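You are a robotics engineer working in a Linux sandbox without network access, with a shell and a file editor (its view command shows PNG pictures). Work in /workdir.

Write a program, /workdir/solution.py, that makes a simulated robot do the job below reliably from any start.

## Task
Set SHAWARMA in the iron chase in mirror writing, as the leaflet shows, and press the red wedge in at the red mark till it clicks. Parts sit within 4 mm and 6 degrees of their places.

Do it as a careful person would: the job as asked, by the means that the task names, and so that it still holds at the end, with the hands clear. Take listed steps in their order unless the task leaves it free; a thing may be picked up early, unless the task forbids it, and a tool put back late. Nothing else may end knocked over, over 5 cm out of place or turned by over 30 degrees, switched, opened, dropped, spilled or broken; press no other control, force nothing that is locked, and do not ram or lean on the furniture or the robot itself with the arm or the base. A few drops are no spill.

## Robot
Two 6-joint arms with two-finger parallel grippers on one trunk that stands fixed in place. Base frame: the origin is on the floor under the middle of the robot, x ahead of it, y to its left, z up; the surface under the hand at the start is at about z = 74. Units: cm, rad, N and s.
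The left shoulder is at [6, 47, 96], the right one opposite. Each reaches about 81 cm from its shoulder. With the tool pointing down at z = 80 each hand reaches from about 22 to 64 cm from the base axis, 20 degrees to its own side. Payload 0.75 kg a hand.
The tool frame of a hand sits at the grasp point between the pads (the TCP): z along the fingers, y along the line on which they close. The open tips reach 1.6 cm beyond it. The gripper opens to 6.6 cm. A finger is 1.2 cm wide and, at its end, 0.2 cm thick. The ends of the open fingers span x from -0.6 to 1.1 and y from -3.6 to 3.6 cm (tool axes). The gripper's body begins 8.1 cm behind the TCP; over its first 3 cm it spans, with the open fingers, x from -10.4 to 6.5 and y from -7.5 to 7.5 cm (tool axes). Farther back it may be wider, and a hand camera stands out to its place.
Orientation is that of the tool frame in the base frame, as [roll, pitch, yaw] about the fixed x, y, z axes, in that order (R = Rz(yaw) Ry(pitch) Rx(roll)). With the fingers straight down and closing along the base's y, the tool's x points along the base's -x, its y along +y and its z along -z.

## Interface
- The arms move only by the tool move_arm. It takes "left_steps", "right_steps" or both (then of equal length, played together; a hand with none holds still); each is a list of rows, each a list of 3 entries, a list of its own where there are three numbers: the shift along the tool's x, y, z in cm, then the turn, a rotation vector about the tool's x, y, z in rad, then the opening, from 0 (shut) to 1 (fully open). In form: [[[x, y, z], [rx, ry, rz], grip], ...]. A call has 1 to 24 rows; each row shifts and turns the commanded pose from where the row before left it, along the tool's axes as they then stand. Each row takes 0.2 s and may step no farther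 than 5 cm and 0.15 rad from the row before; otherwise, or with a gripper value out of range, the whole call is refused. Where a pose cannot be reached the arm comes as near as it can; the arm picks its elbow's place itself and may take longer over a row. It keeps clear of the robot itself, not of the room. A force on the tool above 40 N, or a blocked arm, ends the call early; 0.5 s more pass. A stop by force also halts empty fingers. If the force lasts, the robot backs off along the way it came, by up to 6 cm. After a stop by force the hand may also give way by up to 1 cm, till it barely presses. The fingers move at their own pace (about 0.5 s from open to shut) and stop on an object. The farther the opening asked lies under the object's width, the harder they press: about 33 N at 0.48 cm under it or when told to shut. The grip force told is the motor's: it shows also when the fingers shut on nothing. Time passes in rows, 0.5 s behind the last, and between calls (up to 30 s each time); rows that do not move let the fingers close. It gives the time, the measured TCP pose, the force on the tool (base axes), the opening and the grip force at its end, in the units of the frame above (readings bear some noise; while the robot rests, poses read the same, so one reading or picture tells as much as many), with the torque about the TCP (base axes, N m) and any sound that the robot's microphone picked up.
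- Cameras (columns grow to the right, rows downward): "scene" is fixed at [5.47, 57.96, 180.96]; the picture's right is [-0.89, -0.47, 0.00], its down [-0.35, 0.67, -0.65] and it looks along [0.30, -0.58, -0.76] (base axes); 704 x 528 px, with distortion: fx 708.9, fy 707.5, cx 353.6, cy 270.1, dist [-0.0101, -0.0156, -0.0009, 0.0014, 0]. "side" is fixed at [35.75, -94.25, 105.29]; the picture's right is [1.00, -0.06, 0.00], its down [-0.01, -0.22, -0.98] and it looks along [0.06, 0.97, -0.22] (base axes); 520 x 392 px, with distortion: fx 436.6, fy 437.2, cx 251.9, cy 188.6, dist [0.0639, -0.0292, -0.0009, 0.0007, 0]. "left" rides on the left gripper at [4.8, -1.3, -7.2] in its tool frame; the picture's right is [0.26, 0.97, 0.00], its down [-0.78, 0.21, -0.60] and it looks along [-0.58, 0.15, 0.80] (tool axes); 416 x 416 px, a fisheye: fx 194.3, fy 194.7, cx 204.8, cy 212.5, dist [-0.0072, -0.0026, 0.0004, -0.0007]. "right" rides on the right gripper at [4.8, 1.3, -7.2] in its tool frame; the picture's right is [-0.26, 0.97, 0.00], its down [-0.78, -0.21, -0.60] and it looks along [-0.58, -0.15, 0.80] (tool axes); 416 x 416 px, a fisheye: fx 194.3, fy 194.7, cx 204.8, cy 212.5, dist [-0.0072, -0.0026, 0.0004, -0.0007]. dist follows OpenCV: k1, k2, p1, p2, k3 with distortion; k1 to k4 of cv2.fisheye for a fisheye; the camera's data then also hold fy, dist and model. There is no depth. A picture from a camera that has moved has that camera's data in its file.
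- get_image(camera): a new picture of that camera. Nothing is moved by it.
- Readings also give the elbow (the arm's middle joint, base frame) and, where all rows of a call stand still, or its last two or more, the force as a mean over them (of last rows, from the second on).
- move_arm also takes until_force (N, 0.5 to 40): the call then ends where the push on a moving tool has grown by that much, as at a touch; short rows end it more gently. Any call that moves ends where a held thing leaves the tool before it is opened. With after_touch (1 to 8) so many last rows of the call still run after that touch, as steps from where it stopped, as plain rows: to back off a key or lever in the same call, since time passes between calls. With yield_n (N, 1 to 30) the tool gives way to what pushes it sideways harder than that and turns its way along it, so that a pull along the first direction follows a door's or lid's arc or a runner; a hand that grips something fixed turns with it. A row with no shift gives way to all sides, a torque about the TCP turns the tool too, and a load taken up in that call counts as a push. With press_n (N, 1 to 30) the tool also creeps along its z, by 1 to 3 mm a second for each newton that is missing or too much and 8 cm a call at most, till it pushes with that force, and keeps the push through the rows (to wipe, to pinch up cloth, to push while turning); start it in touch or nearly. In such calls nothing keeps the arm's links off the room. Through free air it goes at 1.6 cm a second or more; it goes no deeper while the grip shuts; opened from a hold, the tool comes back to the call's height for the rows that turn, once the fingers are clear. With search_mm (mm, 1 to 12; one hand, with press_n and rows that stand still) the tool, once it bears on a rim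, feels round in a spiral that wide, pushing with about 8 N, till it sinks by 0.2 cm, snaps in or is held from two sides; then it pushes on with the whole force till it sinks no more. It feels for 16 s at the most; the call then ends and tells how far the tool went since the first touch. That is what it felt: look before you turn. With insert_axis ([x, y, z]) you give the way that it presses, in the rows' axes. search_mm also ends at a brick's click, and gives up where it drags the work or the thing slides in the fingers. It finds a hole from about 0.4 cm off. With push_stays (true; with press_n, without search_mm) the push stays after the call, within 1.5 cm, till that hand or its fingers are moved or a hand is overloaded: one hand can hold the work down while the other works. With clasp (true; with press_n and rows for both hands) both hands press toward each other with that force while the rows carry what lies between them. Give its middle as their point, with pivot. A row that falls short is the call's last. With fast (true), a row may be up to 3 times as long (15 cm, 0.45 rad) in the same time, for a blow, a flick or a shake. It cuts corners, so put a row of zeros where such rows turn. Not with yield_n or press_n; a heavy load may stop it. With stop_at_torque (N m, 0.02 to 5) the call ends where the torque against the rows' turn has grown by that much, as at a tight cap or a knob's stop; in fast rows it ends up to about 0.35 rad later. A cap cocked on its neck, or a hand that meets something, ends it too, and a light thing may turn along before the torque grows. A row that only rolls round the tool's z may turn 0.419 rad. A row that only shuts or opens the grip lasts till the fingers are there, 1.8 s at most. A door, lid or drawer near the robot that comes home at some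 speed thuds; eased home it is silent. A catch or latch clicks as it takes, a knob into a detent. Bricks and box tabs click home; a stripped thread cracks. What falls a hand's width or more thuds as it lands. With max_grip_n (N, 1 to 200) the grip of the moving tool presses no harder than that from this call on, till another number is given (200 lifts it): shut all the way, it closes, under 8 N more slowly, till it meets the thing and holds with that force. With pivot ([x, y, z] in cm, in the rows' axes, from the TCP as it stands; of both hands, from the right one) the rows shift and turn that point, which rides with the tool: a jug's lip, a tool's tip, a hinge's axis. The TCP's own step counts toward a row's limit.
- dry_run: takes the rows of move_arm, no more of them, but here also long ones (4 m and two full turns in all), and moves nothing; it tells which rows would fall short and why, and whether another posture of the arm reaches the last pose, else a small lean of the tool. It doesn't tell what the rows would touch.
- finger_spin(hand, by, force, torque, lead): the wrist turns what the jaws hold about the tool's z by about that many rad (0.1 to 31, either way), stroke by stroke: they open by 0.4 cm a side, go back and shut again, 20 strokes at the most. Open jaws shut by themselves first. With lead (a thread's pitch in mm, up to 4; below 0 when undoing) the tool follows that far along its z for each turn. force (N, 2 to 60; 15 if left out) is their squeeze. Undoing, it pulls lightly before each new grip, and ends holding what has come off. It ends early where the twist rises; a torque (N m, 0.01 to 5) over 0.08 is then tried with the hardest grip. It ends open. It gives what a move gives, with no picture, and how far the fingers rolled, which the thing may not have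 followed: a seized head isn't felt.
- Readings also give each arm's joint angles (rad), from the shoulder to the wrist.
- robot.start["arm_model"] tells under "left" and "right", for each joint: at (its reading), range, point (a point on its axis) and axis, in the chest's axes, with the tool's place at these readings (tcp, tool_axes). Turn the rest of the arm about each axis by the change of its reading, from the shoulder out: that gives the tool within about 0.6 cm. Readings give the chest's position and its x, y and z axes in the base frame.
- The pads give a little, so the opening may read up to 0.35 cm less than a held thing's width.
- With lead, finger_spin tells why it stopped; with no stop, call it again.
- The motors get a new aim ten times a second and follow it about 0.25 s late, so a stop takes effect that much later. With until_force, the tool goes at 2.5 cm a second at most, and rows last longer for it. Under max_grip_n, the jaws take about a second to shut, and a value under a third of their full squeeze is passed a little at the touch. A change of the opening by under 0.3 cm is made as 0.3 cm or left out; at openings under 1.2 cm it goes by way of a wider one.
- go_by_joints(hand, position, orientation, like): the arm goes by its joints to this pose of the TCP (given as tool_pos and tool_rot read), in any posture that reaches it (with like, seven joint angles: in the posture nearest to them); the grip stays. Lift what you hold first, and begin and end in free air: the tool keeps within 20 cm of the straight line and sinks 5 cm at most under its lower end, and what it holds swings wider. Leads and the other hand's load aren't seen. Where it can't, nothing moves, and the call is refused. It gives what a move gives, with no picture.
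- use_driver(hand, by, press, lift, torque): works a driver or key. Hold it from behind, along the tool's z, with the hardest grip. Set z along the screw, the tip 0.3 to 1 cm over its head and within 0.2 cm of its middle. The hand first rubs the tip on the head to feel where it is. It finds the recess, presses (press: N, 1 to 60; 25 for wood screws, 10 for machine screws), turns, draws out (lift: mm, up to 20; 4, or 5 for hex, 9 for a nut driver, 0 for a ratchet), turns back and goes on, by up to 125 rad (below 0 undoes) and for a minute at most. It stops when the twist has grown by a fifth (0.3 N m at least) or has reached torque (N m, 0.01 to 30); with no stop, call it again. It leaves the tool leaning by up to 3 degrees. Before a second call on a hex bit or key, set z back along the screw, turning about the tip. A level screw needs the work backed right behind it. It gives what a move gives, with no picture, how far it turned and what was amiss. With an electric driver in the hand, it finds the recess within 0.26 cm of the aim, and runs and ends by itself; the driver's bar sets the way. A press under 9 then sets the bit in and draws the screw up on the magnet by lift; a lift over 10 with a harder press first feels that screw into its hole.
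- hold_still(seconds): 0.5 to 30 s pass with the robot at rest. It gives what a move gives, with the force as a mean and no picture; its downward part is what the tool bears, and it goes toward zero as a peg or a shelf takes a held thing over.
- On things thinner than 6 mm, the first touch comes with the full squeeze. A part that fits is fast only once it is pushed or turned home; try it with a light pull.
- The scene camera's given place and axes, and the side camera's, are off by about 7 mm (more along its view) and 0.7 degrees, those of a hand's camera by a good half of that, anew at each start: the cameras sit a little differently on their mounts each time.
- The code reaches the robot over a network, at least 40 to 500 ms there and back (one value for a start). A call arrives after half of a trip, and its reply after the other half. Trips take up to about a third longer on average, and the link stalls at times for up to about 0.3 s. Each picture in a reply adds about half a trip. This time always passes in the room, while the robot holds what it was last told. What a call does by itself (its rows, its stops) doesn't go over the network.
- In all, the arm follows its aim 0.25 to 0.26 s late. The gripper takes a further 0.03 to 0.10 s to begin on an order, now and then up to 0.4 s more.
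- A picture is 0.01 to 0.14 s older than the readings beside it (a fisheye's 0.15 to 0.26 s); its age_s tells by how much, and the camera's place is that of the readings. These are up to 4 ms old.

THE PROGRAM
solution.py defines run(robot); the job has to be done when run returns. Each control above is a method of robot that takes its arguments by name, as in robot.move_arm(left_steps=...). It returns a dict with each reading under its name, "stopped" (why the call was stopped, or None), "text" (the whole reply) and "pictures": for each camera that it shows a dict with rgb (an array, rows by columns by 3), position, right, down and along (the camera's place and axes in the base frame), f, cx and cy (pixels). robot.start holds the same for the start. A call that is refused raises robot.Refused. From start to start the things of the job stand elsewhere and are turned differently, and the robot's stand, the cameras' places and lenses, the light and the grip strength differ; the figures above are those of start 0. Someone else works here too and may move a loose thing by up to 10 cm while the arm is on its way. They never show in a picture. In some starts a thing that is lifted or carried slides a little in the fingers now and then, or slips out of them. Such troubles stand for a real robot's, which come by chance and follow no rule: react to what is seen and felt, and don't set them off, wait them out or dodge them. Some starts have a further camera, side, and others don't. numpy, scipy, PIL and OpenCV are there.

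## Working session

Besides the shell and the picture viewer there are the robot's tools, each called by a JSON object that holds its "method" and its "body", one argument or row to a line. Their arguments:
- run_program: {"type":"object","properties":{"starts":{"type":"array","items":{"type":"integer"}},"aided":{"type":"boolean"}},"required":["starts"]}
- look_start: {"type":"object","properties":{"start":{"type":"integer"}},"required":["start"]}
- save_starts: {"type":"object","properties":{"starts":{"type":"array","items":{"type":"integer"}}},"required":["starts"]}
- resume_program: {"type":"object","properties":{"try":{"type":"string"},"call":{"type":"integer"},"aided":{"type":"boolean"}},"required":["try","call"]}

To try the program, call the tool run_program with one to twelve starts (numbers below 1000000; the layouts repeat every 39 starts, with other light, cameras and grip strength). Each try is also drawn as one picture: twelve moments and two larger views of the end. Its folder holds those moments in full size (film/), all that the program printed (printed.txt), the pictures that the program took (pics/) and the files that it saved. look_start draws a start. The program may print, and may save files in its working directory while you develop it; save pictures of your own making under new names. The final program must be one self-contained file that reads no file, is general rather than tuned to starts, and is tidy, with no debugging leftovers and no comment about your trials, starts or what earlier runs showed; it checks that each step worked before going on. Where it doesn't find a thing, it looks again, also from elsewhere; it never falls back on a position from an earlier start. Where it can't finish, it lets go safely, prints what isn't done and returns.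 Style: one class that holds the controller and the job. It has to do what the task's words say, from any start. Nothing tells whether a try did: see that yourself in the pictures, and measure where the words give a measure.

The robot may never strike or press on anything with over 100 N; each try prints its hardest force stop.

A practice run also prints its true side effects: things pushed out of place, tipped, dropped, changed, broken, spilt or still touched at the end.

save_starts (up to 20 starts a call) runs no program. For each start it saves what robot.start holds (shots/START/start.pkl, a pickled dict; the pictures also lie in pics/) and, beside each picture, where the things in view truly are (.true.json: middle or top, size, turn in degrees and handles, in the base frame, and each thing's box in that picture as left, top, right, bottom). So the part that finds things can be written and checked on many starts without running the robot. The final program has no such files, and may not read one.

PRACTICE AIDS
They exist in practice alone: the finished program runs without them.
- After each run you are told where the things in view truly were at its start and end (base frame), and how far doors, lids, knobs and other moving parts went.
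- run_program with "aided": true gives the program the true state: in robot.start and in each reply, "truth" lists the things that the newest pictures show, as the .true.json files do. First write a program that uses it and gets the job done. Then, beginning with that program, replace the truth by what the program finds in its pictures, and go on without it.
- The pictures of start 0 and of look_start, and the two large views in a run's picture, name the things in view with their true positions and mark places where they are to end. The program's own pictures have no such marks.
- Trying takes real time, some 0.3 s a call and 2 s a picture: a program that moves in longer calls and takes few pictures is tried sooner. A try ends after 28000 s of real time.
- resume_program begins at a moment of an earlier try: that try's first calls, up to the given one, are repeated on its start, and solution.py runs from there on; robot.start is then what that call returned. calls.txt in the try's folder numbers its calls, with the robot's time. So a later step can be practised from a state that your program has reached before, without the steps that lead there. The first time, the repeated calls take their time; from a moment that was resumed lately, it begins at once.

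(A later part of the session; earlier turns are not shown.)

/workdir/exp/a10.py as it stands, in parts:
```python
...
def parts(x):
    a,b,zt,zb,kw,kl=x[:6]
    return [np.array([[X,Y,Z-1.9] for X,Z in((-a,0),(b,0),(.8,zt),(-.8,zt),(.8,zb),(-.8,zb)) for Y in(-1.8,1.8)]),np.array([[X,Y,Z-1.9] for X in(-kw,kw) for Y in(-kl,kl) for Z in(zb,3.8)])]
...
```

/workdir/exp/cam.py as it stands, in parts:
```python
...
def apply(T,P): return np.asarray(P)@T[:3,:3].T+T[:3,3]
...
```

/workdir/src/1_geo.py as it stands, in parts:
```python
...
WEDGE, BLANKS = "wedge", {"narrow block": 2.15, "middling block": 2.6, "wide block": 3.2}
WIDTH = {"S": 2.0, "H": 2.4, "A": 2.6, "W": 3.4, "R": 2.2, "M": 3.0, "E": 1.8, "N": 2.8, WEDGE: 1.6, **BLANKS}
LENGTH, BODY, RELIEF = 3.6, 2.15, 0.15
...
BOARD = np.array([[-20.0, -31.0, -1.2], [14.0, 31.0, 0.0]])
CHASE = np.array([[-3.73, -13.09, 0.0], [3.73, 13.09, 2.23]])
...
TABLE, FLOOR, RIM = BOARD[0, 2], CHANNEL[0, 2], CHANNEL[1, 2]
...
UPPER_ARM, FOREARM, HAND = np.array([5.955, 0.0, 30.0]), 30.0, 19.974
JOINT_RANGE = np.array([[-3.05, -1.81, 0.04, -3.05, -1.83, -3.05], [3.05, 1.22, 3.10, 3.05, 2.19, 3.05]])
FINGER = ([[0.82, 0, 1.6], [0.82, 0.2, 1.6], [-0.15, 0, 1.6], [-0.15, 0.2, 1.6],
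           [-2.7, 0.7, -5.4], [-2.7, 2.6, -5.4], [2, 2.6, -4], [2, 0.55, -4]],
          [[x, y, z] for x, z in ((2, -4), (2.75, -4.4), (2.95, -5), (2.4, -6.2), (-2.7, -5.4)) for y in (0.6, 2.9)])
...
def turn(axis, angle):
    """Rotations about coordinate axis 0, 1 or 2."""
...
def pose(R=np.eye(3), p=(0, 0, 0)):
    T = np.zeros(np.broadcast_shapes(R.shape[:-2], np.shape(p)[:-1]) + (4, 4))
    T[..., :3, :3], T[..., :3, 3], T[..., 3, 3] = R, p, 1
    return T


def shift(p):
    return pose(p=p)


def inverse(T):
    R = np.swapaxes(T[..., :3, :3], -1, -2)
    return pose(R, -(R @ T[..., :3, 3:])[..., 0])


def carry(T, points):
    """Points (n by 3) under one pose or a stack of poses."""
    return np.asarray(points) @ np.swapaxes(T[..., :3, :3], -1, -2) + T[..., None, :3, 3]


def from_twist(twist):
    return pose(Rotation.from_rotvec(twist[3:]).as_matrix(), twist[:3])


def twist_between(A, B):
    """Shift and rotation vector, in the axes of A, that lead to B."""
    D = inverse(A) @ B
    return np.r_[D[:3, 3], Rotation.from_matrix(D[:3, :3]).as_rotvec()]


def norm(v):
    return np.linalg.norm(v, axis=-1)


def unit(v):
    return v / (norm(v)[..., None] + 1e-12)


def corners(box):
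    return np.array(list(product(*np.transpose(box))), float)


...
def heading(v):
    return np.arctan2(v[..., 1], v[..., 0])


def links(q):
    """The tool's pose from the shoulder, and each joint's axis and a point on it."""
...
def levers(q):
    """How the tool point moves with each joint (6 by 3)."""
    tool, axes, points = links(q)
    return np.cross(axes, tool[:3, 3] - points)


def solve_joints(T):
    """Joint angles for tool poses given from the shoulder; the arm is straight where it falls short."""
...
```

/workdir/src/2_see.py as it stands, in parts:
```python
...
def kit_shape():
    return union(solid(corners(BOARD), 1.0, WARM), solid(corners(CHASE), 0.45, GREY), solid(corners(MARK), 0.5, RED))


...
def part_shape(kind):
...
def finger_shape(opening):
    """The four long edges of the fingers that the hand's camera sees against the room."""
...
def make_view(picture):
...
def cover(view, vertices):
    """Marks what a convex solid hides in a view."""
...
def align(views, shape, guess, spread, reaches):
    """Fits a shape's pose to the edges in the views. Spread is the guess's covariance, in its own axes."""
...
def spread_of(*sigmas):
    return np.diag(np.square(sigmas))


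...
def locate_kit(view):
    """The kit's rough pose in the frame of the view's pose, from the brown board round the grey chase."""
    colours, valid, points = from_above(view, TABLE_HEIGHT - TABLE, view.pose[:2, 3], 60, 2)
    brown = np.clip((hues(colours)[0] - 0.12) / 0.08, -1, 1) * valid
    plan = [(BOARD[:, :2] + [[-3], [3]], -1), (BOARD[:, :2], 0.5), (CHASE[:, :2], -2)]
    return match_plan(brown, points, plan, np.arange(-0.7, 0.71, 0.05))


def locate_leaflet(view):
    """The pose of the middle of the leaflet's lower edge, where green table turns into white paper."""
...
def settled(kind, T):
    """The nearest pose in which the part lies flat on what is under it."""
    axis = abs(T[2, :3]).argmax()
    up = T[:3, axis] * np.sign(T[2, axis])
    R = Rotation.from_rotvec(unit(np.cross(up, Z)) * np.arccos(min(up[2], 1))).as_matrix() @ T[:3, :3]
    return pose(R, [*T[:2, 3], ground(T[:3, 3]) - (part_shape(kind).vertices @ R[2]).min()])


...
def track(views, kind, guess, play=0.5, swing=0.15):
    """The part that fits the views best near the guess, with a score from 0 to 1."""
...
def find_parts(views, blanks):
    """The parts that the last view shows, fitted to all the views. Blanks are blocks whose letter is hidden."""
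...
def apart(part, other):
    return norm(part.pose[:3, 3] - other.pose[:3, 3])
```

View /workdir/v/s.png

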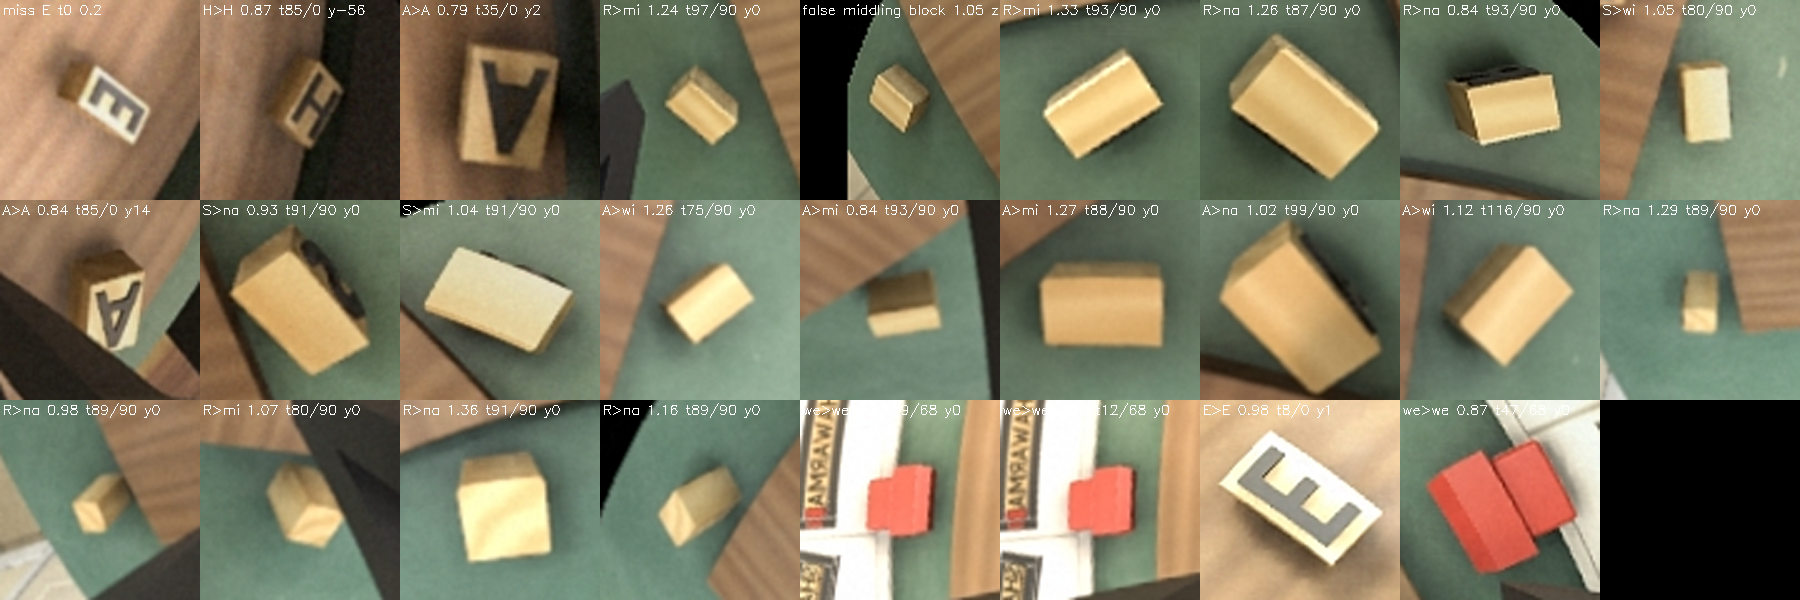

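```bash
cd /workdir; cat > src/3_arm.py <<'E'


# Arms. An arm's record holds its readings, its last command and what is known of its errors: where its
# shoulder is (base), joint offsets, sag for each cm of lever, and the tool's own offset.

LAG_MIDDLE = np.array([[0, 1.75, 5.5, 0, -0.3, 0], [0, 0.456, 0, 0.4, 0.4, 0]]) / 1000
LAG_FRICTION = np.array([[2.5, 8.35, 6.5, 4, 3.5, 3.2], [0, 0.225, 0, 0, 0, 0]]) / 1000
ARM_SPREAD = spread_of(2.5, 2.5, 0.6, 0.02, 0.02, 0.06, *[0.035] * 6, *[3e-4] * 6, *[0.15] * 3, *[0.01] * 3)
ARM_DRIFT = spread_of(*[0] * 18, *[0.02] * 3, *[0.0012] * 3)
REACH = 59.0
TIP = np.array([0.33, 0, 1.6])
FULL_OPENING = 6.6


def new_arm(name, side):
    shoulder = shift([6.0, 47.0 * side, 96.0])
    return Record(name=name, side=side, shoulder=shoulder, base=shoulder, offset=np.zeros(6), sag=np.zeros(6),
                  tool=pose(), spread=ARM_SPREAD, mount=None, q=None, seen_at=np.zeros(6), opening=None, force=None,
                  aim=None, grip=1.0, way=np.ones(6), trim=np.zeros((2, 6)), held=None, hold=None)


def bent(arm, q):
    return q + arm.offset + arm.sag * levers(q)[:, 2]


def tool_pose(arm, q=None):
    """Where the tool truly is at these joint readings, or now."""
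    return arm.base @ links(bent(arm, arm.q if q is None else q))[0] @ arm.tool


def joints_for(arm, T):
    """The joint readings at which the tool truly has this pose."""
    true = solve_joints(inverse(arm.base) @ T @ inverse(arm.tool))
    return true - arm.offset - arm.sag * levers(true - arm.offset)[:, 2]


def lag(arm, q):
    """How far the joints come to rest from their command, from weight and from friction."""
    lever = -levers(q)[:, 2]
    friction = LAG_FRICTION[0] + LAG_FRICTION[1] * abs(lever)
    return LAG_MIDDLE[0] + LAG_MIDDLE[1] * lever - arm.way * friction + np.where(arm.way > 0, *arm.trim)


def adjoint(T):
    R = T[:3, :3]
    return np.block([[R, np.cross(np.eye(3), T[:3, 3]) @ R], [0 * R, R]])


def register(arm, view):
    """Fits the view to the kit's edges and corrects the arm's errors by it. Tells how many edge points agree."""
    _, axes, points = links(bent(arm, arm.q))
    joints = adjoint(arm.base) @ np.c_[np.cross(points, axes), axes].T
    tool = tool_pose(arm)
    effect = np.c_[np.eye(6), joints, joints * levers(arm.q)[:, 2], adjoint(tool)]
    arm.spread, arm.seen_at = arm.spread + ARM_DRIFT * min(1, 0.2 + norm(arm.q - arm.seen_at)), arm.q
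    spread = effect @ arm.spread @ effect.T
    view.pose = tool @ arm.mount
    fits = [align([view], kit_shape(), pose(), spread, reaches) for reaches in ((6, 3, 2), (24, 16, 10, 6, 3, 2))]
    fit = fits[fits[1].found > fits[0].found + 8 and 1 or 0]
    if fit.support < 0.55:
        return 0
    gain = arm.spread @ effect.T @ np.linalg.inv(spread)
    change = gain @ twist_between(fit.pose, pose())
    arm.spread = arm.spread - gain @ (spread - np.linalg.inv(fit.weight)) @ gain.T
    arm.base, arm.tool = from_twist(change[:6]) @ arm.base, arm.tool @ from_twist(change[18:])
    arm.offset, arm.sag = arm.offset + change[6:12], arm.sag + change[12:18]
    arm.base = from_twist(twist_between(inverse(tool) @ fit.pose, inverse(tool_pose(arm)))) @ arm.base
    view.pose = tool_pose(arm) @ arm.mount
    return fit.found


def stretch(arm, tools):
    """The way from the shoulder to the wrist."""
    return tools[..., :3, 3] - HAND * tools[..., :3, 2] - arm.base[:3, 3]


def raised(arm, T, height):
    """The pose lifted to at least this height, and drawn in as far as the arm's length asks."""
    T = shift(Z * max(0, height - T[2, 3])) @ T
    way = stretch(arm, T)
    return shift(-unit(way * [1, 1, 0]) * max(0, norm(way) - REACH)) @ T


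def line(start, end, step):
    """Joint angles that take the tool along a straight line, easing in and out."""
    a, b = links(start)[0][:3, 3], links(end)[0][:3, 3]
    count = int(1.5 * max(norm(b - a) / step, norm(end - start) / 0.13)) + 2
    shares = (1 - np.cos(np.pi * np.arange(1, count + 1) / count)) / 2
    path = [start + share * (end - start) for share in shares]
    exact = solve_joints(np.array([pose(links(q)[0][:3, :3], a + share * (b - a)) for q, share in zip(path, shares)]))
    return list(np.clip(path + (exact - path + np.pi) % (2 * np.pi) - np.pi, *JOINT_RANGE))


def rows_to(start, aims, grip):
    """Rows of move_arm that lead through these commanded poses."""
    rows = []
    for aim in aims:
        step = twist_between(start, aim)
        count = int(max(norm(step[:3]) / 4.9, norm(step[3:]) / 0.148)) + 1
        rows += [[Rotation.from_rotvec(-step[3:] * i / count).apply(step[:3] / count).tolist(),
                  (step[3:] / count).tolist(), grip] for i in range(count)]
        start = aim
    return rows


# Room to move

MAP_SCALE, MAP_CORNER, MAP_SIZE = 5, np.array([-60.0, -90.0]), (900, 600)
LEAFLET_SLOPE, LEAFLET_HALF, LEAFLET_HEIGHT = 1.98, 21.5, 27.0
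PLATFORM = np.array([[-30.0, -62.0, 0.0], [18.0, 62.0, 84.0]])


def hand_points(opening):
    """Points on the fingers and points on the rest of the hand, in the tool's frame."""
    lower, upper = np.array(FINGER[0][:4]), np.array(FINGER[0])[[7, 6, 4, 5]]
    finger = np.vstack([lower + share * (upper - lower) for share in (0, 0.15, 0.35, 0.65, 1)]) + Y * opening / 2
    body = [[-10.4, 2.6, -9.4], [-7, 2.6, -8.1], [-3, 7.5, -8.1], [3, 7.5, -8.1], [6.5, 3.2, -7.2], [6.5, 0, -7.2],
            [-10.4, 0, -9.4], [3, 2.9 + opening / 2, -5], [-10.4, 2.6, -14], [5, 5, -20], [-5, 5, -20]]
    return [np.vstack([points, points * np.array([1, -1, 1])]) for points in (finger, body)]


def height_map(parts, leaflet, robot_frame):
    """The height of all that is in the way, as it is and widened by a margin."""
    def paint(vertices, height=None):
        mask = np.zeros(MAP_SIZE, np.uint8)
        cv2.fillConvexPoly(mask, cv2.convexHull(np.int32(((vertices[:, :2] - MAP_CORNER) * MAP_SCALE).round())), 1)
        heights[mask > 0] = np.maximum(heights[mask > 0], vertices[:, 2].max())

    cells = np.dstack(np.indices(MAP_SIZE)[::-1]) / MAP_SCALE + MAP_CORNER
    depth, across = np.moveaxis((cells - leaflet[:2, 3]) @ leaflet[:2, :2], -1, 0)
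    heights = np.float32(TABLE + np.clip(depth * LEAFLET_SLOPE, 0, LEAFLET_HEIGHT) * (abs(across) < LEAFLET_HALF))
    for vertices in (corners(BOARD), corners(CHASE), carry(robot_frame, corners(PLATFORM))):
        paint(vertices)
    for part in parts:
        paint(carry(part.pose, part_shape(part.kind).vertices) + RELIEF * Z)
    return [cv2.dilate(heights, cv2.getStructuringElement(cv2.MORPH_ELLIPSE, (size, size))) for size in (3, 7, 15)]


def headroom(heights, tools, points):
    """How high the lowest of the tool's points is over what lies under it."""
    points = carry(tools, points)
    cells = np.clip(((points[..., :2] - MAP_CORNER) * MAP_SCALE).round().astype(int), 0, np.array(MAP_SIZE[::-1]) - 1)
    return (points[..., 2] - heights[cells[..., 1], cells[..., 0]]).min(-1)


def effort(arm, tools, opening, room):
    """How awkward each of these tool poses is; infinite where it is out of reach or touches something."""
    cost = np.full(tools.shape[:-2], np.inf)
    near = (tools[..., 2, 2] < -0.6) & (norm(stretch(arm, tools)) < REACH)
    tools = tools[near]
    q = solve_joints(inverse(arm.base) @ tools @ inverse(arm.tool)) - arm.offset
    slack = np.minimum(q - JOINT_RANGE[0], JOINT_RANGE[1] - q).min(-1)
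    fingers, body = hand_points(opening)
    free = (headroom(room[0], tools, fingers) > 0.1) & (headroom(room[1], tools, body) > 0.6)
    tight = 2 * (headroom(room[1], tools, fingers) < 0.1) + 2 * (headroom(room[2], tools, body) < 1.5)
    strain = (np.maximum(norm(stretch(arm, tools)) - 54, 0) / 2.5) ** 2 + (np.arccos(-tools[:, 2, 2].clip(-1)) / 0.55) ** 2
    cost[near] = np.where(free & (slack > 0.1) & (q[:, 4] > 0.35), strain + tight + (slack < 0.25), np.inf)
    return cost


@lru_cache
def grasps(kind, axis):
    """Tool poses in a part's frame that close along its x (0) or y (1), from all round."""
    onto = np.eye(3) if axis else turn(2, np.pi / 2)
    turns = [onto @ turn(1, angle) @ turn(2, flip) for angle in np.arange(72) * np.pi / 36 for flip in (0, np.pi)]
    return pose(np.array(turns), Z * (0.3 if kind == WEDGE else 0)) @ shift(-TIP - 0.05 * Z)
E
cat > src/4_job.py <<'E'


class Typesetter:
    """The controller of both arms and the job."""

    def __init__(self, robot):
        self.robot = robot
        self.arms = [new_arm("left", 1), new_arm("right", -1)]
        self.parts = []
        self.row = []
        self.leaflet = None
        self.note(robot.start)

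    # Moving

    def note(self, reply):
        self.reply = reply
        for arm in self.arms:
            R = Rotation.from_euler("xyz", reply[arm.name + "_tool_rot"]).as_matrix()
            arm.q = solve_joints(inverse(arm.shoulder) @ pose(R, reply[arm.name + "_tool_pos"]))
            arm.opening, arm.force = reply[arm.name + "_opening"], np.array(reply[arm.name + "_ft_force"])

    def jump(self, arm, aim):
        """Commands a pose in the robot's frame outright, so that the command is known again."""
        self.note(self.robot.go_by_joints(hand=arm.name, position=aim[:3, 3].tolist(),
                                          orientation=Rotation.from_matrix(aim[:3, :3]).as_euler("xyz").tolist()))
        arm.aim = aim

    def send(self, arm, aims, **options):
        """Plays commanded poses. Tells whether they ran to their end."""
        rows = rows_to(arm.aim, aims, arm.grip)
        arm.aim = aims[-1]
        for first in range(0, len(rows), 24):
            self.note(self.robot.move_arm(**{arm.name + "_steps": rows[first:first + 24]}, **options))
            if self.reply["stopped"]:
                return False
        return True

    def follow(self, arm, path, learn=0.5):
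        """Leads the joints along a path, commanding ahead of their lag, and learns from where they end."""
        aims, last = [], arm.q
        for q in path:
            moving = abs(q - last) > DEAD_BAND
            arm.way, last = np.where(moving, np.sign(q - last), arm.way), np.where(moving, q, last)
            aims.append(arm.shoulder @ links(q - lag(arm, q))[0])
        done = self.send(arm, aims + aims[-1:] * 2)
        arm.trim += learn * np.array([arm.way > 0, arm.way < 0]) * np.clip(arm.q - path[-1], -0.01, 0.01)
        return done

    def glide(self, arm, T, step=1.5, learn=0.5):
        return self.follow(arm, line(arm.q, joints_for(arm, T), step), learn)

    def set_opening(self, arm, opening):
        arm.grip = float(np.clip(opening / FULL_OPENING, 0, 1))
        self.send(arm, [arm.aim] * 3)

    def look(self, arm):
        """A picture from this hand, placed in the kit's frame."""
        view = self.snap(arm)
        view.anchors = register(arm, view)
        return view

    def snap(self, arm):
        """A picture from this hand, with what the hand hides marked. The first also finds the camera's mount."""
        view = make_view(self.robot.get_image(camera=arm.name)["pictures"][arm.name])
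        if arm.mount is None:
            view.pose = inverse(arm.shoulder @ links(arm.q)[0]) @ view.pose
            spread = adjoint(view.pose) @ spread_of(0.25, 0.25, 0.6, 0.006, 0.006, 0.006) @ adjoint(view.pose).T
            fit = align([view], finger_shape(arm.opening), pose(), spread, (20, 14, 10, 6, 4, 3, 2))
            arm.mount = inverse(fit.pose) @ view.pose
            print('mount', fit.support)
        view.pose = arm.mount
        for side, piece in product((-1, 1), FINGER):
            cover(view, (piece + Y * arm.opening / 2) * [1, side, 1])
        view.pose = tool_pose(arm) @ arm.mount
        return view
DEAD_BAND = np.array([0.5, 1.5, 1, 1.5, 1.5, 3]) / 1000
DOWN = turn(1, np.pi)
E
cat > t/e4.py <<'E'
import pickle
np.set_printoptions(precision=3,suppress=True,linewidth=200)
def run(robot):
    s=Typesetter(robot); L,R=s.arms
    for a in s.arms: s.jump(a,pose(DOWN,[32,52*a.side,102]))
    for a in (L,R):
        s.jump(a,pose(turn(1,-.25)@DOWN,[40,8*a.side,102])); s.send(a,[a.aim]*2)
        v=s.snap(a); K,sc=locate_kit(v); print('kit',K[:3,3],sc); a.base=inverse(K)@a.base; print(register(a,v)); lf=locate_leaflet(v); print('leaflet',lf[0][:3,3],heading(lf[0][:3,0]),lf[1])
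        for x,y in ((-8,9),(5,9),(5,26),(-8,26)):
            s.glide(a,raised(a,pose(turn(1,-.2)@DOWN,[x,y*a.side,17]),0),3); v=s.look(a); P=find_parts([v],False); print(v.anchors,[(p.kind,round(p.score,2),p.flat) for p in P])
            for p in P:
                if all(apart(p,o)>2 for o in s.parts): s.parts.append(p)
        s.glide(a,a.base@inverse(a.shoulder)@pose(DOWN,[32,52*a.side,98]),3)
    def rep(tag,a,T):
        U=tool_pose(a); print(f'{tag:8s}',U[:3,3]-T[:3,3],T[:3,:3]@twist_between(T,U)[3:],np.round((a.q-joints_for(a,T))*1000,1),a.way.astype(int),a.force,a.opening,s.reply['stopped'] or '',[l for l in s.reply['text'].split('\n') if 'ound' in l or 'click' in l] or '')
    def settle(a,T,n):
        for i in range(n): s.glide(a,T,learn=.5 if i==0 else 1); rep('settle%d'%i,a,T)
    y=-11.37
    todo=[p for p in s.parts if p.kind in 'SHAWRM' and p.pose[1,3]<-5 and p.pose[0,3]<8][:3]+[p for p in s.parts if p.kind==WEDGE]
    for p in todo:
        a=R; print('=====',p.kind,p.pose[:3,3]); w=WIDTH[p.kind]
        goal=pose(turn(2,-np.pi/2),[0,y+w/2 if p.kind!=WEDGE else 11.37-.85,FLOOR+BODY/2]); y+=w
        room=height_map([o for o in s.parts if o is not p],shift([25,0,0]),a.base@inverse(a.shoulder))
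        G=grasps(p.kind,1); p.pose=settled(p.kind,p.pose)
        c=effort(a,p.pose@G,4.6,room)+effort(a,shift(Z)@goal@G,4.6,room); g=G[c.argmin()]; print('cost',c.min(),g[:3,2])
        if c.min()==np.inf: continue
        a.grip=4.7/6.6
        s.glide(a,raised(a,p.pose@g,10),3)
        for z in (4,1.6):
            T=shift(Z*(z+1.6*(p.kind==WEDGE)))@p.pose@g; s.glide(a,T); rep('hover',a,T); v=s.look(a); n=track([v],p.kind,p.pose); print(v.anchors,'track',twist_between(p.pose,n.pose),n.score,n.support); p.pose=settled(p.kind,n.pose)
        T=p.pose@g; settle(a,T,1); s.set_opening(a,0); rep('shut',a,T)
        hold=inverse(g)
        def meas():
            nonlocal hold
            v=s.look(a); n=track([v],p.kind,tool_pose(a)@hold,.3,.05); hold=inverse(tool_pose(a))@n.pose; print(v.anchors,'hold',twist_between(inverse(g),hold),n.score,n.support,' vs goal',n.pose[:3,3]-goal[:3,3],goal[:3,:3]@twist_between(goal,n.pose)[3:])
        meas()
        T=raised(a,T,9); s.glide(a,T); rep('lift',a,T); meas()
        off=Y*.35*(p.kind!=WEDGE)
        T=raised(a,shift(off)@goal@inverse(hold),9); s.glide(a,T,3); rep('over',a,T)
        T=shift(off+Z*2.8)@goal@g; s.glide(a,T); rep('low',a,T); meas()
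        T=shift(off+Z*1.6)@goal@g; settle(a,T,5); meas()
        for z in (.9,.3):
            T=shift(off+Z*z)@goal@g; s.glide(a,T,.5,0); rep('in',a,T)
        meas()
        T=shift(-off*.4+Z*.3)@goal@g; s.glide(a,T,.5,0); rep('slide',a,T); meas()
        T=shift(-Z*.5)@goal@g; s.glide(a,T,.5,0); rep('down',a,T); meas()
        s.set_opening(a,4.5); rep('open',a,T)
        T=shift(Z*3)@goal@g; s.glide(a,T); v=s.look(a); n=track([v],p.kind,goal); print('placed',n.pose[:3,3]-goal[:3,3],twist_between(goal,n.pose)[3:],n.score)
        if p.kind==WEDGE:
            a.grip=3.3/6.6; T=shift(Z*1.15+n.pose[:3,3]-goal[:3,3])@goal@g; settle(a,T,2); s.set_opening(a,0); rep('knob',a,T)
            q0=solve_joints(inverse(a.shoulder)@a.aim); comp=-levers(a.q)[:,2]/100/np.array([100,157,200,40,40,20])
            for F in range(4,44,4):
                ok=s.send(a,[a.shoulder@links(q0+comp*F)[0]]*3); rep('F%d'%F,a,T)
                if not ok or 'click' in s.reply['text']: print(s.reply['text']); break
            s.send(a,[a.shoulder@links(q0)[0]]*3); s.set_opening(a,4); s.glide(a,shift(Z*3)@T); v=s.look(a); n=track([v],p.kind,goal); print('placed',n.pose[:3,3]-goal[:3,3],twist_between(goal,n.pose)[3:],n.score)
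        s.glide(a,raised(a,T,10))
E
cat src/1_geo.py src/2_see.py src/3_arm.py src/4_job.py t/e4.py > solution.py
```

```text
(no output)
```

{"method": "run_program", "body": {
  "starts": [5],
  "aided": true
}}

```text
start 5: the program ran to its end; ended at 174 s after 101 calls; force stops 1, the hardest at 40 N; side effects: none; picture: runs/007_start5/film.png
truly, at the start (base frame, cm): letter s block middle [38.8, 30.1, 75.1], turned 81.0 degrees; letter h block middle [54.2, -22.4, 75.7], turned 87.0 degrees; letter a block middle [43.7, -28.9, 76.3], turned -173.0 degrees; letter w block middle [34.1, 16.9, 76.3], turned 70.0 degrees; letter a block middle [51.0, 19.9, 76.3], turned -65.0 degrees; letter r block middle [34.4, -33.2, 76.3], turned -125.0 degrees; letter m block middle [49.2, -0.6, 76.3], turned 149.0 degrees; letter a block middle [22.5, 4.3, 76.3], turned 90.0 degrees; red wedge middle [46.3, -17.4, 77.1], turned -127.0 degrees; iron chase middle [38.5, -3.0, 76.3], turned -90.0 degrees; type kit board middle [35.5, -3.0, 74.6], turned -90.0 degrees; letter e block middle [25.5, -3.0, 76.3], turned -85.0 degrees; letter n block middle [43.0, 23.0, 76.3], turned -97.0 degrees; type leaflet middle [72.0, -7.6, 87.3], turned -92.0 degrees
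truly, at the end (base frame, cm): letter s block middle [38.8, 30.1, 75.1], turned 81.0 degrees; letter h block middle [54.3, -22.4, 75.7], turned 87.0 degrees; letter a block middle [38.5, -10.7, 77.5], turned -90.0 degrees; letter w block middle [34.1, 16.9, 76.3], turned 70.0 degrees; letter a block middle [51.0, 19.9, 76.3], turned -65.0 degrees; letter r block middle [34.4, -33.2, 76.3], turned -125.0 degrees; letter m block middle [49.2, -0.6, 76.3], turned 149.0 degrees; letter a block middle [22.5, 4.3, 76.3], turned 90.0 degrees; red wedge middle [38.5, 7.5, 78.4], turned -90.0 degrees; iron chase middle [38.5, -3.0, 76.3], turned -90.0 degrees; type kit board middle [35.5, -3.0, 74.6], turned -90.0 degrees; letter e block middle [25.5, -3.0, 76.3], turned -85.0 degrees; letter n block middle [43.0, 23.0, 76.3], turned -97.0 degrees; blue tape gun middle [34.9, 57.9, 76.9], turned 10.0 degrees; address label middle [53.0, 71.5, 81.5], turned -90.0 degrees; type leaflet middle [72.0, -7.6, 87.3], turned -92.0 degrees
truly, parts that move: order carton right wall turns from 90 (shut) to 0 (open) degrees: 2 at the start, 2 to 2 on the way, 2 at the end; order carton right bottom flap turns from 90 (shut) to 0 (open) degrees: -0 at the start, -0 to -0 on the way, -0 at the end; order carton right top flap turns from 90 (shut) to 0 (open) degrees: -0 at the start, -0 to -0 on the way, -0 at the end
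 -2.5  -4.5   8.    5.3 -10.   -8.3] [-1  1  1  1 -1 -1] [2.6 4.  4.1] 3.28  
settle1  [ 0.075 -0.131 -0.061] [-0.005 -0.001  0.001] [-1.3  0.3  0.4 -3.8  2.6 -0.2] [ 1  1 -1 -1  1  1] [ -9.8 -17.3   2.8] 3.28  
knob     [ 0.006 -0.062 -0.081] [-0.005 -0.003  0.002] [ 0.8  0.7  0.2 -5.6  1.1  0.9] [ 1  1 -1 -1  1  1] [-2.1 -4.1  3.2] 2.67  
F4       [-0.005 -0.081 -0.099] [-0.005  0.001  0.001] [-0.2  1.8 -1.2 -2.3  3.9  0. ] [ 1  1 -1 -1  1  1] [2.8 3.9 9.1] 2.67  
F8       [ 0.004 -0.102 -0.118] [-0.007  0.003  0.   ] [-0.5  3.6 -4.6 -2.8  7.9  2. ] [ 1  1 -1 -1  1  1] [-1.9 -3.6 15.3] 2.67  
F12      [ 0.043 -0.119 -0.218] [-0.005  0.003  0.001] [-1.8  4.3 -2.   0.   3.6 -2.2] [ 1  1 -1 -1  1  1] [ 9.9 13.1 19.9] 2.67  
F16      [ 0.023 -0.14  -0.228] [-0.006  0.004  0.   ] [-1.7  4.1 -1.6 -0.2  4.5 -1.1] [ 1  1 -1 -1  1  1] [-4.  -7.  19.4] 2.67  
F20      [ 0.033 -0.14  -0.248] [-0.006  0.004 -0.002] [-1.6  4.3 -1.4 -0.8  3.7  1.2] [ 1  1 -1 -1  1  1] [11.6 16.1 30.4] 2.67  
F24      [ 0.022 -0.159 -0.257] [-0.007  0.006  0.   ] [-2.2  5.3 -3.2  0.7  6.9 -1.1] [ 1  1 -1 -1  1  1] [ 5.2  7.4 30.7] 2.67  
F28      [-0.027 -0.199 -0.348] [-0.009  0.004  0.002] [-1.2  4.4  1.3 -1.5  4.  -2.4] [ 1  1 -1 -1  1  1] [0.8 2.5 0. ] 2.67 stopped in row 3 (right hand): the force on the tool passed its limit at 40 N (the readings are from after the stop); the commanded pose is now the measured one 
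time: 166.5
left_tool_pos: [32.21, 52.28, 97.84]
left_tool_rot: [-3.14, 0.0, 3.098]
left_ft_force: [0.5, -0.4, 0.8]
left_mean force: [-0.65, -0.1, 0.16]
left_torque: [-0.01, -0.04, -0.01]
left_opening: 6.61
left_grasp_force: 0.0
left_joint angles: [-0.201, -0.26, 0.0, 2.126, 0.002, 1.278, -0.246]
left_elbow: [4.09, 46.6, 126.5]
right_tool_pos: [38.37, 6.84, 79.95]
right_tool_rot: [3.103, -0.345, 1.59]
right_ft_force: [0.8, 2.5, 0.0]
right_mean force: [12.03, 17.75, 32.87]
right_torque: [-0.28, 0.03, -0.01]
right_opening: 2.67
right_grasp_force: 32.7
right_joint angles: [0.977, 0.976, 0.0, 0.904, 0.201, 0.963, 2.445]
right_elbow: [21.8, -23.6, 107.91]
right joints allow a turn about the tool's z of: [0.524, -5.411]
chest position: [0.0, 0.01, 96.0]
chest axes: [[1.0, 0.0, 0.0], [0.0, 1.0, 0.0], [0.0, 0.0, 1.0]]
stops so far: 1, the hardest at 40 N
stopped in row 3 (right hand): the force on the tool passed its limit at 40 N (the readings are from after the stop); the commanded pose is now the measured one
placed [0.046 0.064 0.357] [0.065 0.011 0.   ] 0.8607594936708861
```

```bash
cd /workdir; head -120 runs/007_start5/printed.txt | cut -c1-210
```

```text
mount 0.9863013698630136
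kit [37.973 -3.392 75.2  ] 0.5169115
213
leaflet [24.333 -4.    -1.2  ] -0.04999999999999977 0.6754483
200 [('W', np.float64(0.97), np.True_), ('E', np.float64(0.95), np.True_), ('A', np.float64(0.91), np.True_), ('A', np.float64(0.89), np.True_), ('S', np.float64(0.89), np.True_)]
183 [('W', np.float64(0.98), np.True_), ('A', np.float64(0.94), np.True_), ('wedge', np.float64(0.94), np.True_), ('M', np.float64(0.94), np.True_), ('S', np.float64(0.92), np.True_), ('N', np.float64(0.91), np
113 [('S', np.float64(0.97), np.True_), ('N', np.float64(0.97), np.True_), ('A', np.float64(0.96), np.True_), ('M', np.float64(0.87), np.True_)]
167 [('W', np.float64(0.97), np.True_), ('S', np.float64(0.96), np.True_), ('N', np.float64(0.93), np.True_), ('A', np.float64(0.91), np.True_)]
mount 0.9726027397260274
kit [39.279 -2.309 75.2  ] 0.56396747
246
leaflet [ 23.667 -17.667  -1.2  ] -0.04999999999999977 0.5608753
180 [('E', np.float64(0.95), np.True_), ('wedge', np.float64(0.95), np.True_), ('R', np.float64(0.89), np.False_)]
163 [('A', np.float64(0.95), np.True_), ('M', np.float64(0.95), np.True_), ('wedge', np.float64(0.81), np.True_)]
83 [('A', np.float64(0.98), np.True_), ('R', np.float64(0.96), np.True_), ('wedge', np.float64(0.89), np.True_)]
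125 [('R', np.float64(0.96), np.True_), ('A', np.float64(0.93), np.True_)]
===== R [ -2.991 -32.618   1.026]
cost inf [0. 0. 1.]
===== A [  5.225 -25.925   1.123]
cost 0.0 [ 0.  0. -1.]
hover    [ 0.039 -0.023  0.115] [-0.001 -0.001 -0.003] [-0.  -2.  -1.4 -2.3  2.8  4.3] [ 1  1  1  1 -1  1] [2.4 0.  4.5] 4.7  
40 track [ 0.048  0.027  0.086  0.03  -0.007 -0.005] 0.9166555404663086 0.63125
hover    [-0.082  0.067 -0.184] [ 0.005 -0.     0.002] [ 0.1  1.9  4.7  6.1 -8.9 -6.4] [ 1  1  1  1 -1  1] [0.8 1.3 4.2] 4.7  
31 track [ 0.022 -0.     0.056  0.019 -0.02   0.   ] 0.9278706908226013 0.56875
settle0  [ 0.015 -0.092 -0.003] [-0.003  0.     0.002] [-1.   0.  -0.  -3.4  1.3 -0.3] [ 1  1  1 -1 -1  1] [2.1 0.  4.4] 4.7  
shut     [-0.015 -0.072 -0.033] [-0.003  0.     0.002] [-0.2  0.3  0.8 -3.4  0.2  0.5] [ 1  1  1 -1 -1  1] [-0.3 -1.2  5.2] 3.48  
19 hold [-0.047 -0.003  0.096  0.016 -0.017 -0.002] 0.0 0.5327868852459017  vs goal [  5.183 -18.168  -0.987] [-0.028 -0.002 -1.454]
lift     [ 0.024  0.02  -0.232] [-0.005  0.007  0.004] [ 0.8  9.4 -6.6 -1.6  5.2 -2. ] [ 1 -1 -1  1  1  1] [ 0.2  0.2 -7.5] 3.48  
45 hold [-0.023 -0.01   0.123  0.013 -0.025 -0.001] 0.0 0.4672131147540984  vs goal [  5.207 -18.074   5.111] [-0.039  0.009 -1.452]
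over     [ 0.023 -0.078 -0.006] [ 0.001  0.004 -0.002] [-3.1 -0.1  0.4  4.5  1.7 -2.9] [ 1  1 -1  1  1 -1] [ -8.5 -10.9   0.8] 3.48  
low      [-0.02  -0.056  0.037] [-0.     0.007 -0.005] [-2.4  0.5 -2.5  5.6  6.6 -0.4] [ 1  1  1 -1 -1  1] [ 0.8 -0.8  4. ] 3.48  
139 hold [-0.091  0.006  0.055  0.025  0.007 -0.007] 0.0 0.8114754098360656  vs goal [-0.052  0.311  2.907] [ 0.007 -0.016 -0.012]
settle0  [ 0.042 -0.049  0.052] [0.    0.    0.001] [-1.4 -1.3  0.4  0.3  0.8 -2.1] [ 1  1  1 -1 -1  1] [1.2 0.7 3.9] 3.48  
settle1  [ 0.012 -0.058  0.013] [-0.001  0.002  0.002] [-1.4 -0.2 -0.2  1.3  2.3 -3.7] [ 1  1  1 -1 -1  1] [ 1.5 -0.6  3.5] 3.48  
settle2  [-0.098 -0.068 -0.238] [-0.004  0.003  0.003] [ 0.7  3.7  2.2 -0.3 -1.  -1.7] [ 1  1  1 -1 -1  1] [-4.8 -6.2  2.7] 3.48  
settle3  [ 0.133 -0.039 -0.04 ] [ 0.001 -0.002 -0.003] [-2.3  1.1 -0.6 -0.8 -2.7  0.7] [-1 -1 -1 -1 -1  1] [ 2.3  3.7 -5.2] 3.48  
settle4  [0.054 0.129 0.16 ] [ 0.004 -0.005 -0.006] [ 1.4 -2.6 -1.2 -1.4 -2.5  7.7] [ 1 -1 -1 -1  1  1] [ 7.2  6.4 -5.4] 3.48  
135 hold [-0.11   0.012  0.034  0.028  0.015 -0.009] 0.0 0.8278688524590164  vs goal [0.084 0.595 1.786] [ 0.02  -0.033 -0.015]
in       [0.098 0.039 0.257] [ 0.003 -0.006 -0.001] [ 0.1 -5.9  1.2 -3.1 -2.2  2.9] [-1  1  1 -1 -1 -1] [0.5 2.  4.4] 3.48  
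in       [0.028 0.103 0.146] [ 0.004 -0.003 -0.003] [ 0.6 -2.8 -0.4  1.1 -1.7  3.2] [-1  1  1  1 -1 -1] [0.8 2.  4.5] 3.48  
127 hold [-0.108  0.023  0.037  0.037  0.017 -0.014] 0.0 0.8442622950819673  vs goal [0.058 0.565 0.484] [ 0.021 -0.04  -0.017]
slide    [ 0.012  0.152 -0.007] [ 0.002 -0.002 -0.003] [ 2.2  2.  -3.7 -0.9 -1.1  6.1] [-1 -1  1  1 -1 -1] [ 9.5 11.1 -4.5] 3.48  
125 hold [-0.125  0.028  0.016  0.038  0.021 -0.014] 0.0 0.8145161290322581  vs goal [0.034 0.133 0.304] [ 0.023 -0.04  -0.018]
down     [0.023 0.017 0.586] [ 0.005 -0.002 -0.002] [ -0.7 -13.2   2.1   1.9   6.1  -0.2] [-1  1  1  1 -1 -1] [-10.  -12.2  10.4] 3.48  
124 hold [-0.113  0.022  0.032  0.035  0.018 -0.014] 0.0 0.8548387096774194  vs goal [0.054 0.157 0.128] [ 0.023 -0.038 -0.016]
open     [0.038 0.145 0.639] [ 0.003 -0.002 -0.011] [  1.2 -10.7  -4.8   0.6  11.3  11.6] [-1  1  1  1 -1 -1] [-11.6 -11.5  12.2] 4.38  
placed [0.023 0.175 0.227] [ 0.031  0.021 -0.011] 0.9243120551109314
===== R [ -4.063 -30.236   1.225]
cost inf [0. 0. 1.]
===== wedge [  7.914 -14.608   0.961]
cost 3.2358009756473307 [-0.342  0.    -0.94 ]
hover    [0.221 0.073 0.369] [ 0.005 -0.008  0.001] [-1.3 -4.7 -4.6  0.5  0.2 -2.5] [-1  1  1  1 -1 -1] [1.6 2.3 5.2] 4.78  
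81 track [-0.097 -0.192 -0.017  0.043  0.001 -0.02 ] 0.8227848101265823 0.8227848101265823
hover    [ 0.163 -0.012  0.174] [ 0.001 -0.003  0.007] [ -3.2  -1.   -5.    3.8   4.8 -13. ] [ 1  1  1 -1 -1  1] [2.  0.  4.3] 4.78  
0 track [-0.022  0.016  0.09   0.023 -0.007  0.003] 0.9315068493150684 0.9315068493150684
settle0  [-0.018  0.062  0.042] [ 0.001 -0.     0.   ] [ 1.  -0.8 -0.   1.7 -0.3 -0.8] [ 1  1  1  1 -1 -1] [ 0.8 -0.3  4.2] 4.78  
shut     [-0.028  0.131  0.051] [ 0.001 -0.003  0.006] [ 2.5 -0.7 -0.3  0.9 -1.7 -5.1] [ 1  1  1  1 -1 -1] [1.6 0.3 5. ] 3.48  
0 hold [ 0.044 -0.039  0.008 -0.002  0.002 -0.014] 0.6486486486486487 0.6486486486486487  vs goal [  7.758 -24.806  -0.988] [ 0.004 -0.002 -0.657]
lift     [ 0.127 -0.128 -0.037] [-0.001 -0.004 -0.002] [-2.6  0.2  1.7 -3.2 -5.1  0.5] [-1 -1 -1 -1  1  1] [ 0.   0.5 -6.9] 3.48  
84 hold [ 0.078 -0.04   0.054 -0.004 -0.003 -0.009] 0.6829268292682927 0.6829268292682927  vs goal [  7.893 -25.113   5.151] [-0.     0.001 -0.661]
over     [-0.074 -0.058 -0.125] [-0.002 -0.001 -0.001] [ 1.1 -2.2  8.  -1.7 -4.8  1.1] [ 1  1 -1  1  1 -1] [-12.  -16.9  -0.3] 3.48  
low      [-0.179 -0.215 -0.499] [-0.008  0.007  0.001] [-0.2  2.3 10.7  2.4 -2.1 -2.2] [-1  1  1  1 -1 -1] [-10.5 -14.2   1.1] 3.48  
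121 hold [ 0.059 -0.054  0.049 -0.011  0.002 -0.001] 0.7073170731707317 0.7073170731707317  vs goal [-0.203 -0.268  2.283] [-0.008  0.019 -0.   ]
settle0  [ 0.076 -0.034 -0.044] [-0.     0.     0.004] [-1.9  2.3 -3.   2.1  2.2 -6.7] [-1  1  1  1 -1 -1] [2.8 4.3 3. ] 3.48  
settle1  [ 0.005 -0.055 -0.042] [-0.002  0.004  0.002] [-1.5  2.3 -3.8  2.6  6.1 -2.8] [ 1 -1  1 -1 -1  1] [ 9.2 13.1 -4.5] 3.48  
settle2  [ 0.006 -0.026  0.027] [-0.002  0.002  0.001] [-0.6  1.4 -4.4  0.2  6.1 -0.4] [ 1 -1  1 -1 -1  1] [ 6.8  8.3 -3.6] 3.48  
settle3  [ 0.032  0.097 -0.062] [ 0.008 -0.008 -0.006] [  1.9  -4.6  13.1  -2.8 -20.9   5.1] [ 1 -1  1 -1 -1  1] [13.2 19.1 -4.7] 3.48  
settle4  [-0.072  0.002  0.095] [-0.002  0.    -0.003] [ 1.8 -2.1  0.2 -3.4  2.8  6.5] [-1  1 -1  1  1 -1] [-12.  -16.8   2.2] 3.48  
105 hold [ 0.053 -0.069  0.065 -0.02   0.003 -0.001] 0.65 0.65  vs goal [-0.134 -0.049  1.748] [-0.     0.022 -0.004]
in       [0.095 0.105 0.022] [ 0.    -0.003 -0.002] [ 0.7  4.2 -8.9 -4.1  1.7  4.1] [-1  1  1  1 -1 -1] [-0.7 -1.1  3.6] 3.48  
in       [0.034 0.082 0.001] [ 0.    -0.002 -0.002] [ 0.9  2.7 -5.4 -2.3  0.7  4. ] [-1  1  1  1 -1 -1] [3.3 4.3 6.1] 3.48  
89 hold [ 0.066 -0.07   0.131 -0.025 -0.009 -0.005] 0.725 0.725  vs goal [-0.025  0.031  0.424] [-0.009  0.023 -0.008]
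slide    [0.032 0.127 0.023] [ 0.    -0.003  0.   ] [ 1.6  4.  -8.7 -3.8  2.4  3.4] [-1 -1  1  1 -1 -1] [ 3.4  7.3 -4.7] 3.48  
89 hold [ 0.066 -0.057  0.214 -0.022 -0.015 -0.003] 0.725 0.725  vs goal [-0.011  0.061  0.529] [-0.015  0.019 -0.003]
down     [0.091 0.131 0.765] [ 0.005 -0.003  0.002] [-0.3 -9.1 -7.5 -0.2 11.  -0.1] [-1  1  1  1 -1 -1] [-7.  -9.9 13.4] 3.48  
87 hold [ 0.065 -0.085  0.245 -0.025 -0.018 -0.003] 0.7 0.7  vs goal [-0.005  0.071  0.515] [-0.013  0.022 -0.001]
open     [0.186 0.226 0.576] [ 0.014 -0.002  0.002] [-2.6 -5.4 -6.   8.8 -0.3 -7.7] [-1  1  1  1 -1 -1] [-1.5 -2.2  8.9] 4.49  
placed [0.007 0.001 0.364] [ 0.023 -0.005  0.   ] 0.9016393442622951
settle0  [ 0.106 -0.006  0.078] [ 0.008 -0.003  0.002] [ -2.5  -4.5   8.    5.3 -10.   -8.3] [-1  1  1  1 -1 -1] [2.6 4.  4.1] 3.28  
settle1  [ 0.075 -0.131 -0.061] [-0.005 -0.001  0.001] [-1.3  0.3  0.4 -3.8  2.6 -0.2] [ 1  1 -1 -1  1  1] [ -9.8 -17.3   2.8] 3.28  
knob     [ 0.006 -0.062 -0.081] [-0.005 -0.003  0.002] [ 0.8  0.7  0.2 -5.6  1.1  0.9] [ 1  1 -1 -1  1  1] [-2.1 -4.1  3.2] 2.67  
F4       [-0.005 -0.081 -0.099] [-0.005  0.001  0.001] [-0.2  1.8 -1.2 -2.3  3.9  0. ] [ 1  1 -1 -1  1  1] [2.8 3.9 9.1] 2.67  
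F8       [ 0.004 -0.102 -0.118] [-0.007  0.003  0.   ] [-0.5  3.6 -4.6 -2.8  7.9  2. ] [ 1  1 -1 -1  1  1] [-1.9 -3.6 15.3] 2.67  
F12      [ 0.043 -0.119 -0.218] [-0.005  0.003  0.001] [-1.8  4.3 -2.   0.   3.6 -2.2] [ 1  1 -1 -1  1  1] [ 9.9 13.1 19.9] 2.67  
F16      [ 0.023 -0.14  -0.228] [-0.006  0.004  0.   ] [-1.7  4.1 -1.6 -0.2  4.5 -1.1] [ 1  1 -1 -1  1  1] [-4.  -7.  19.4] 2.67  
F20      [ 0.033 -0.14  -0.248] [-0.006  0.004 -0.002] [-1.6  4.3 -1.4 -0.8  3.7  1.2] [ 1  1 -1 -1  1  1] [11.6 16.1 30.4] 2.67  
F24      [ 0.022 -0.159 -0.257] [-0.007  0.006  0.   ] [-2.2  5.3 -3.2  0.7  6.9 -1.1] [ 1  1 -1 -1  1  1] [ 5.2  7.4 30.7] 2.67  
F28      [-0.027 -0.199 -0.348] [-0.009  0.004  0.002] [-1.2  4.4  1.3 -1.5  4.  -2.4] [ 1  1 -1 -1  1  1] [0.8 2.5 0. ] 2.67 stopped in row 3 (right hand): the force on the tool passed its limit at 40 N (the r
time: 166.5
left_tool_pos: [32.21, 52.28, 97.84]
left_tool_rot: [-3.14, 0.0, 3.098]
left_ft_force: [0.5, -0.4, 0.8]
left_mean force: [-0.65, -0.1, 0.16]
left_torque: [-0.01, -0.04, -0.01]
left_opening: 6.61
left_grasp_force: 0.0
left_joint angles: [-0.201, -0.26, 0.0, 2.126, 0.002, 1.278, -0.246]
left_elbow: [4.09, 46.6, 126.5]
right_tool_pos: [38.37, 6.84, 79.95]
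right_tool_rot: [3.103, -0.345, 1.59]
right_ft_force: [0.8, 2.5, 0.0]
right_mean force: [12.03, 17.75, 32.87]
right_torque: [-0.28, 0.03, -0.01]
right_opening: 2.67
right_grasp_force: 32.7
right_joint angles: [0.977, 0.976, 0.0, 0.904, 0.201, 0.963, 2.445]
right_elbow: [21.8, -23.6, 107.91]
right joints allow a turn about the tool's z of: [0.524, -5.411]
chest position: [0.0, 0.01, 96.0]
chest axes: [[1.0, 0.0, 0.0], [0.0, 1.0, 0.0], [0.0, 0.0, 1.0]]
stops so far: 1, the hardest at 40 N
stopped in row 3 (right hand): the force on the tool passed its limit at 40 N (the readings are from after the stop); the commanded pose is now the measured one
placed [0.046 0.064 0.357] [0.065 0.011 0.   ] 0.8607594936708861
```

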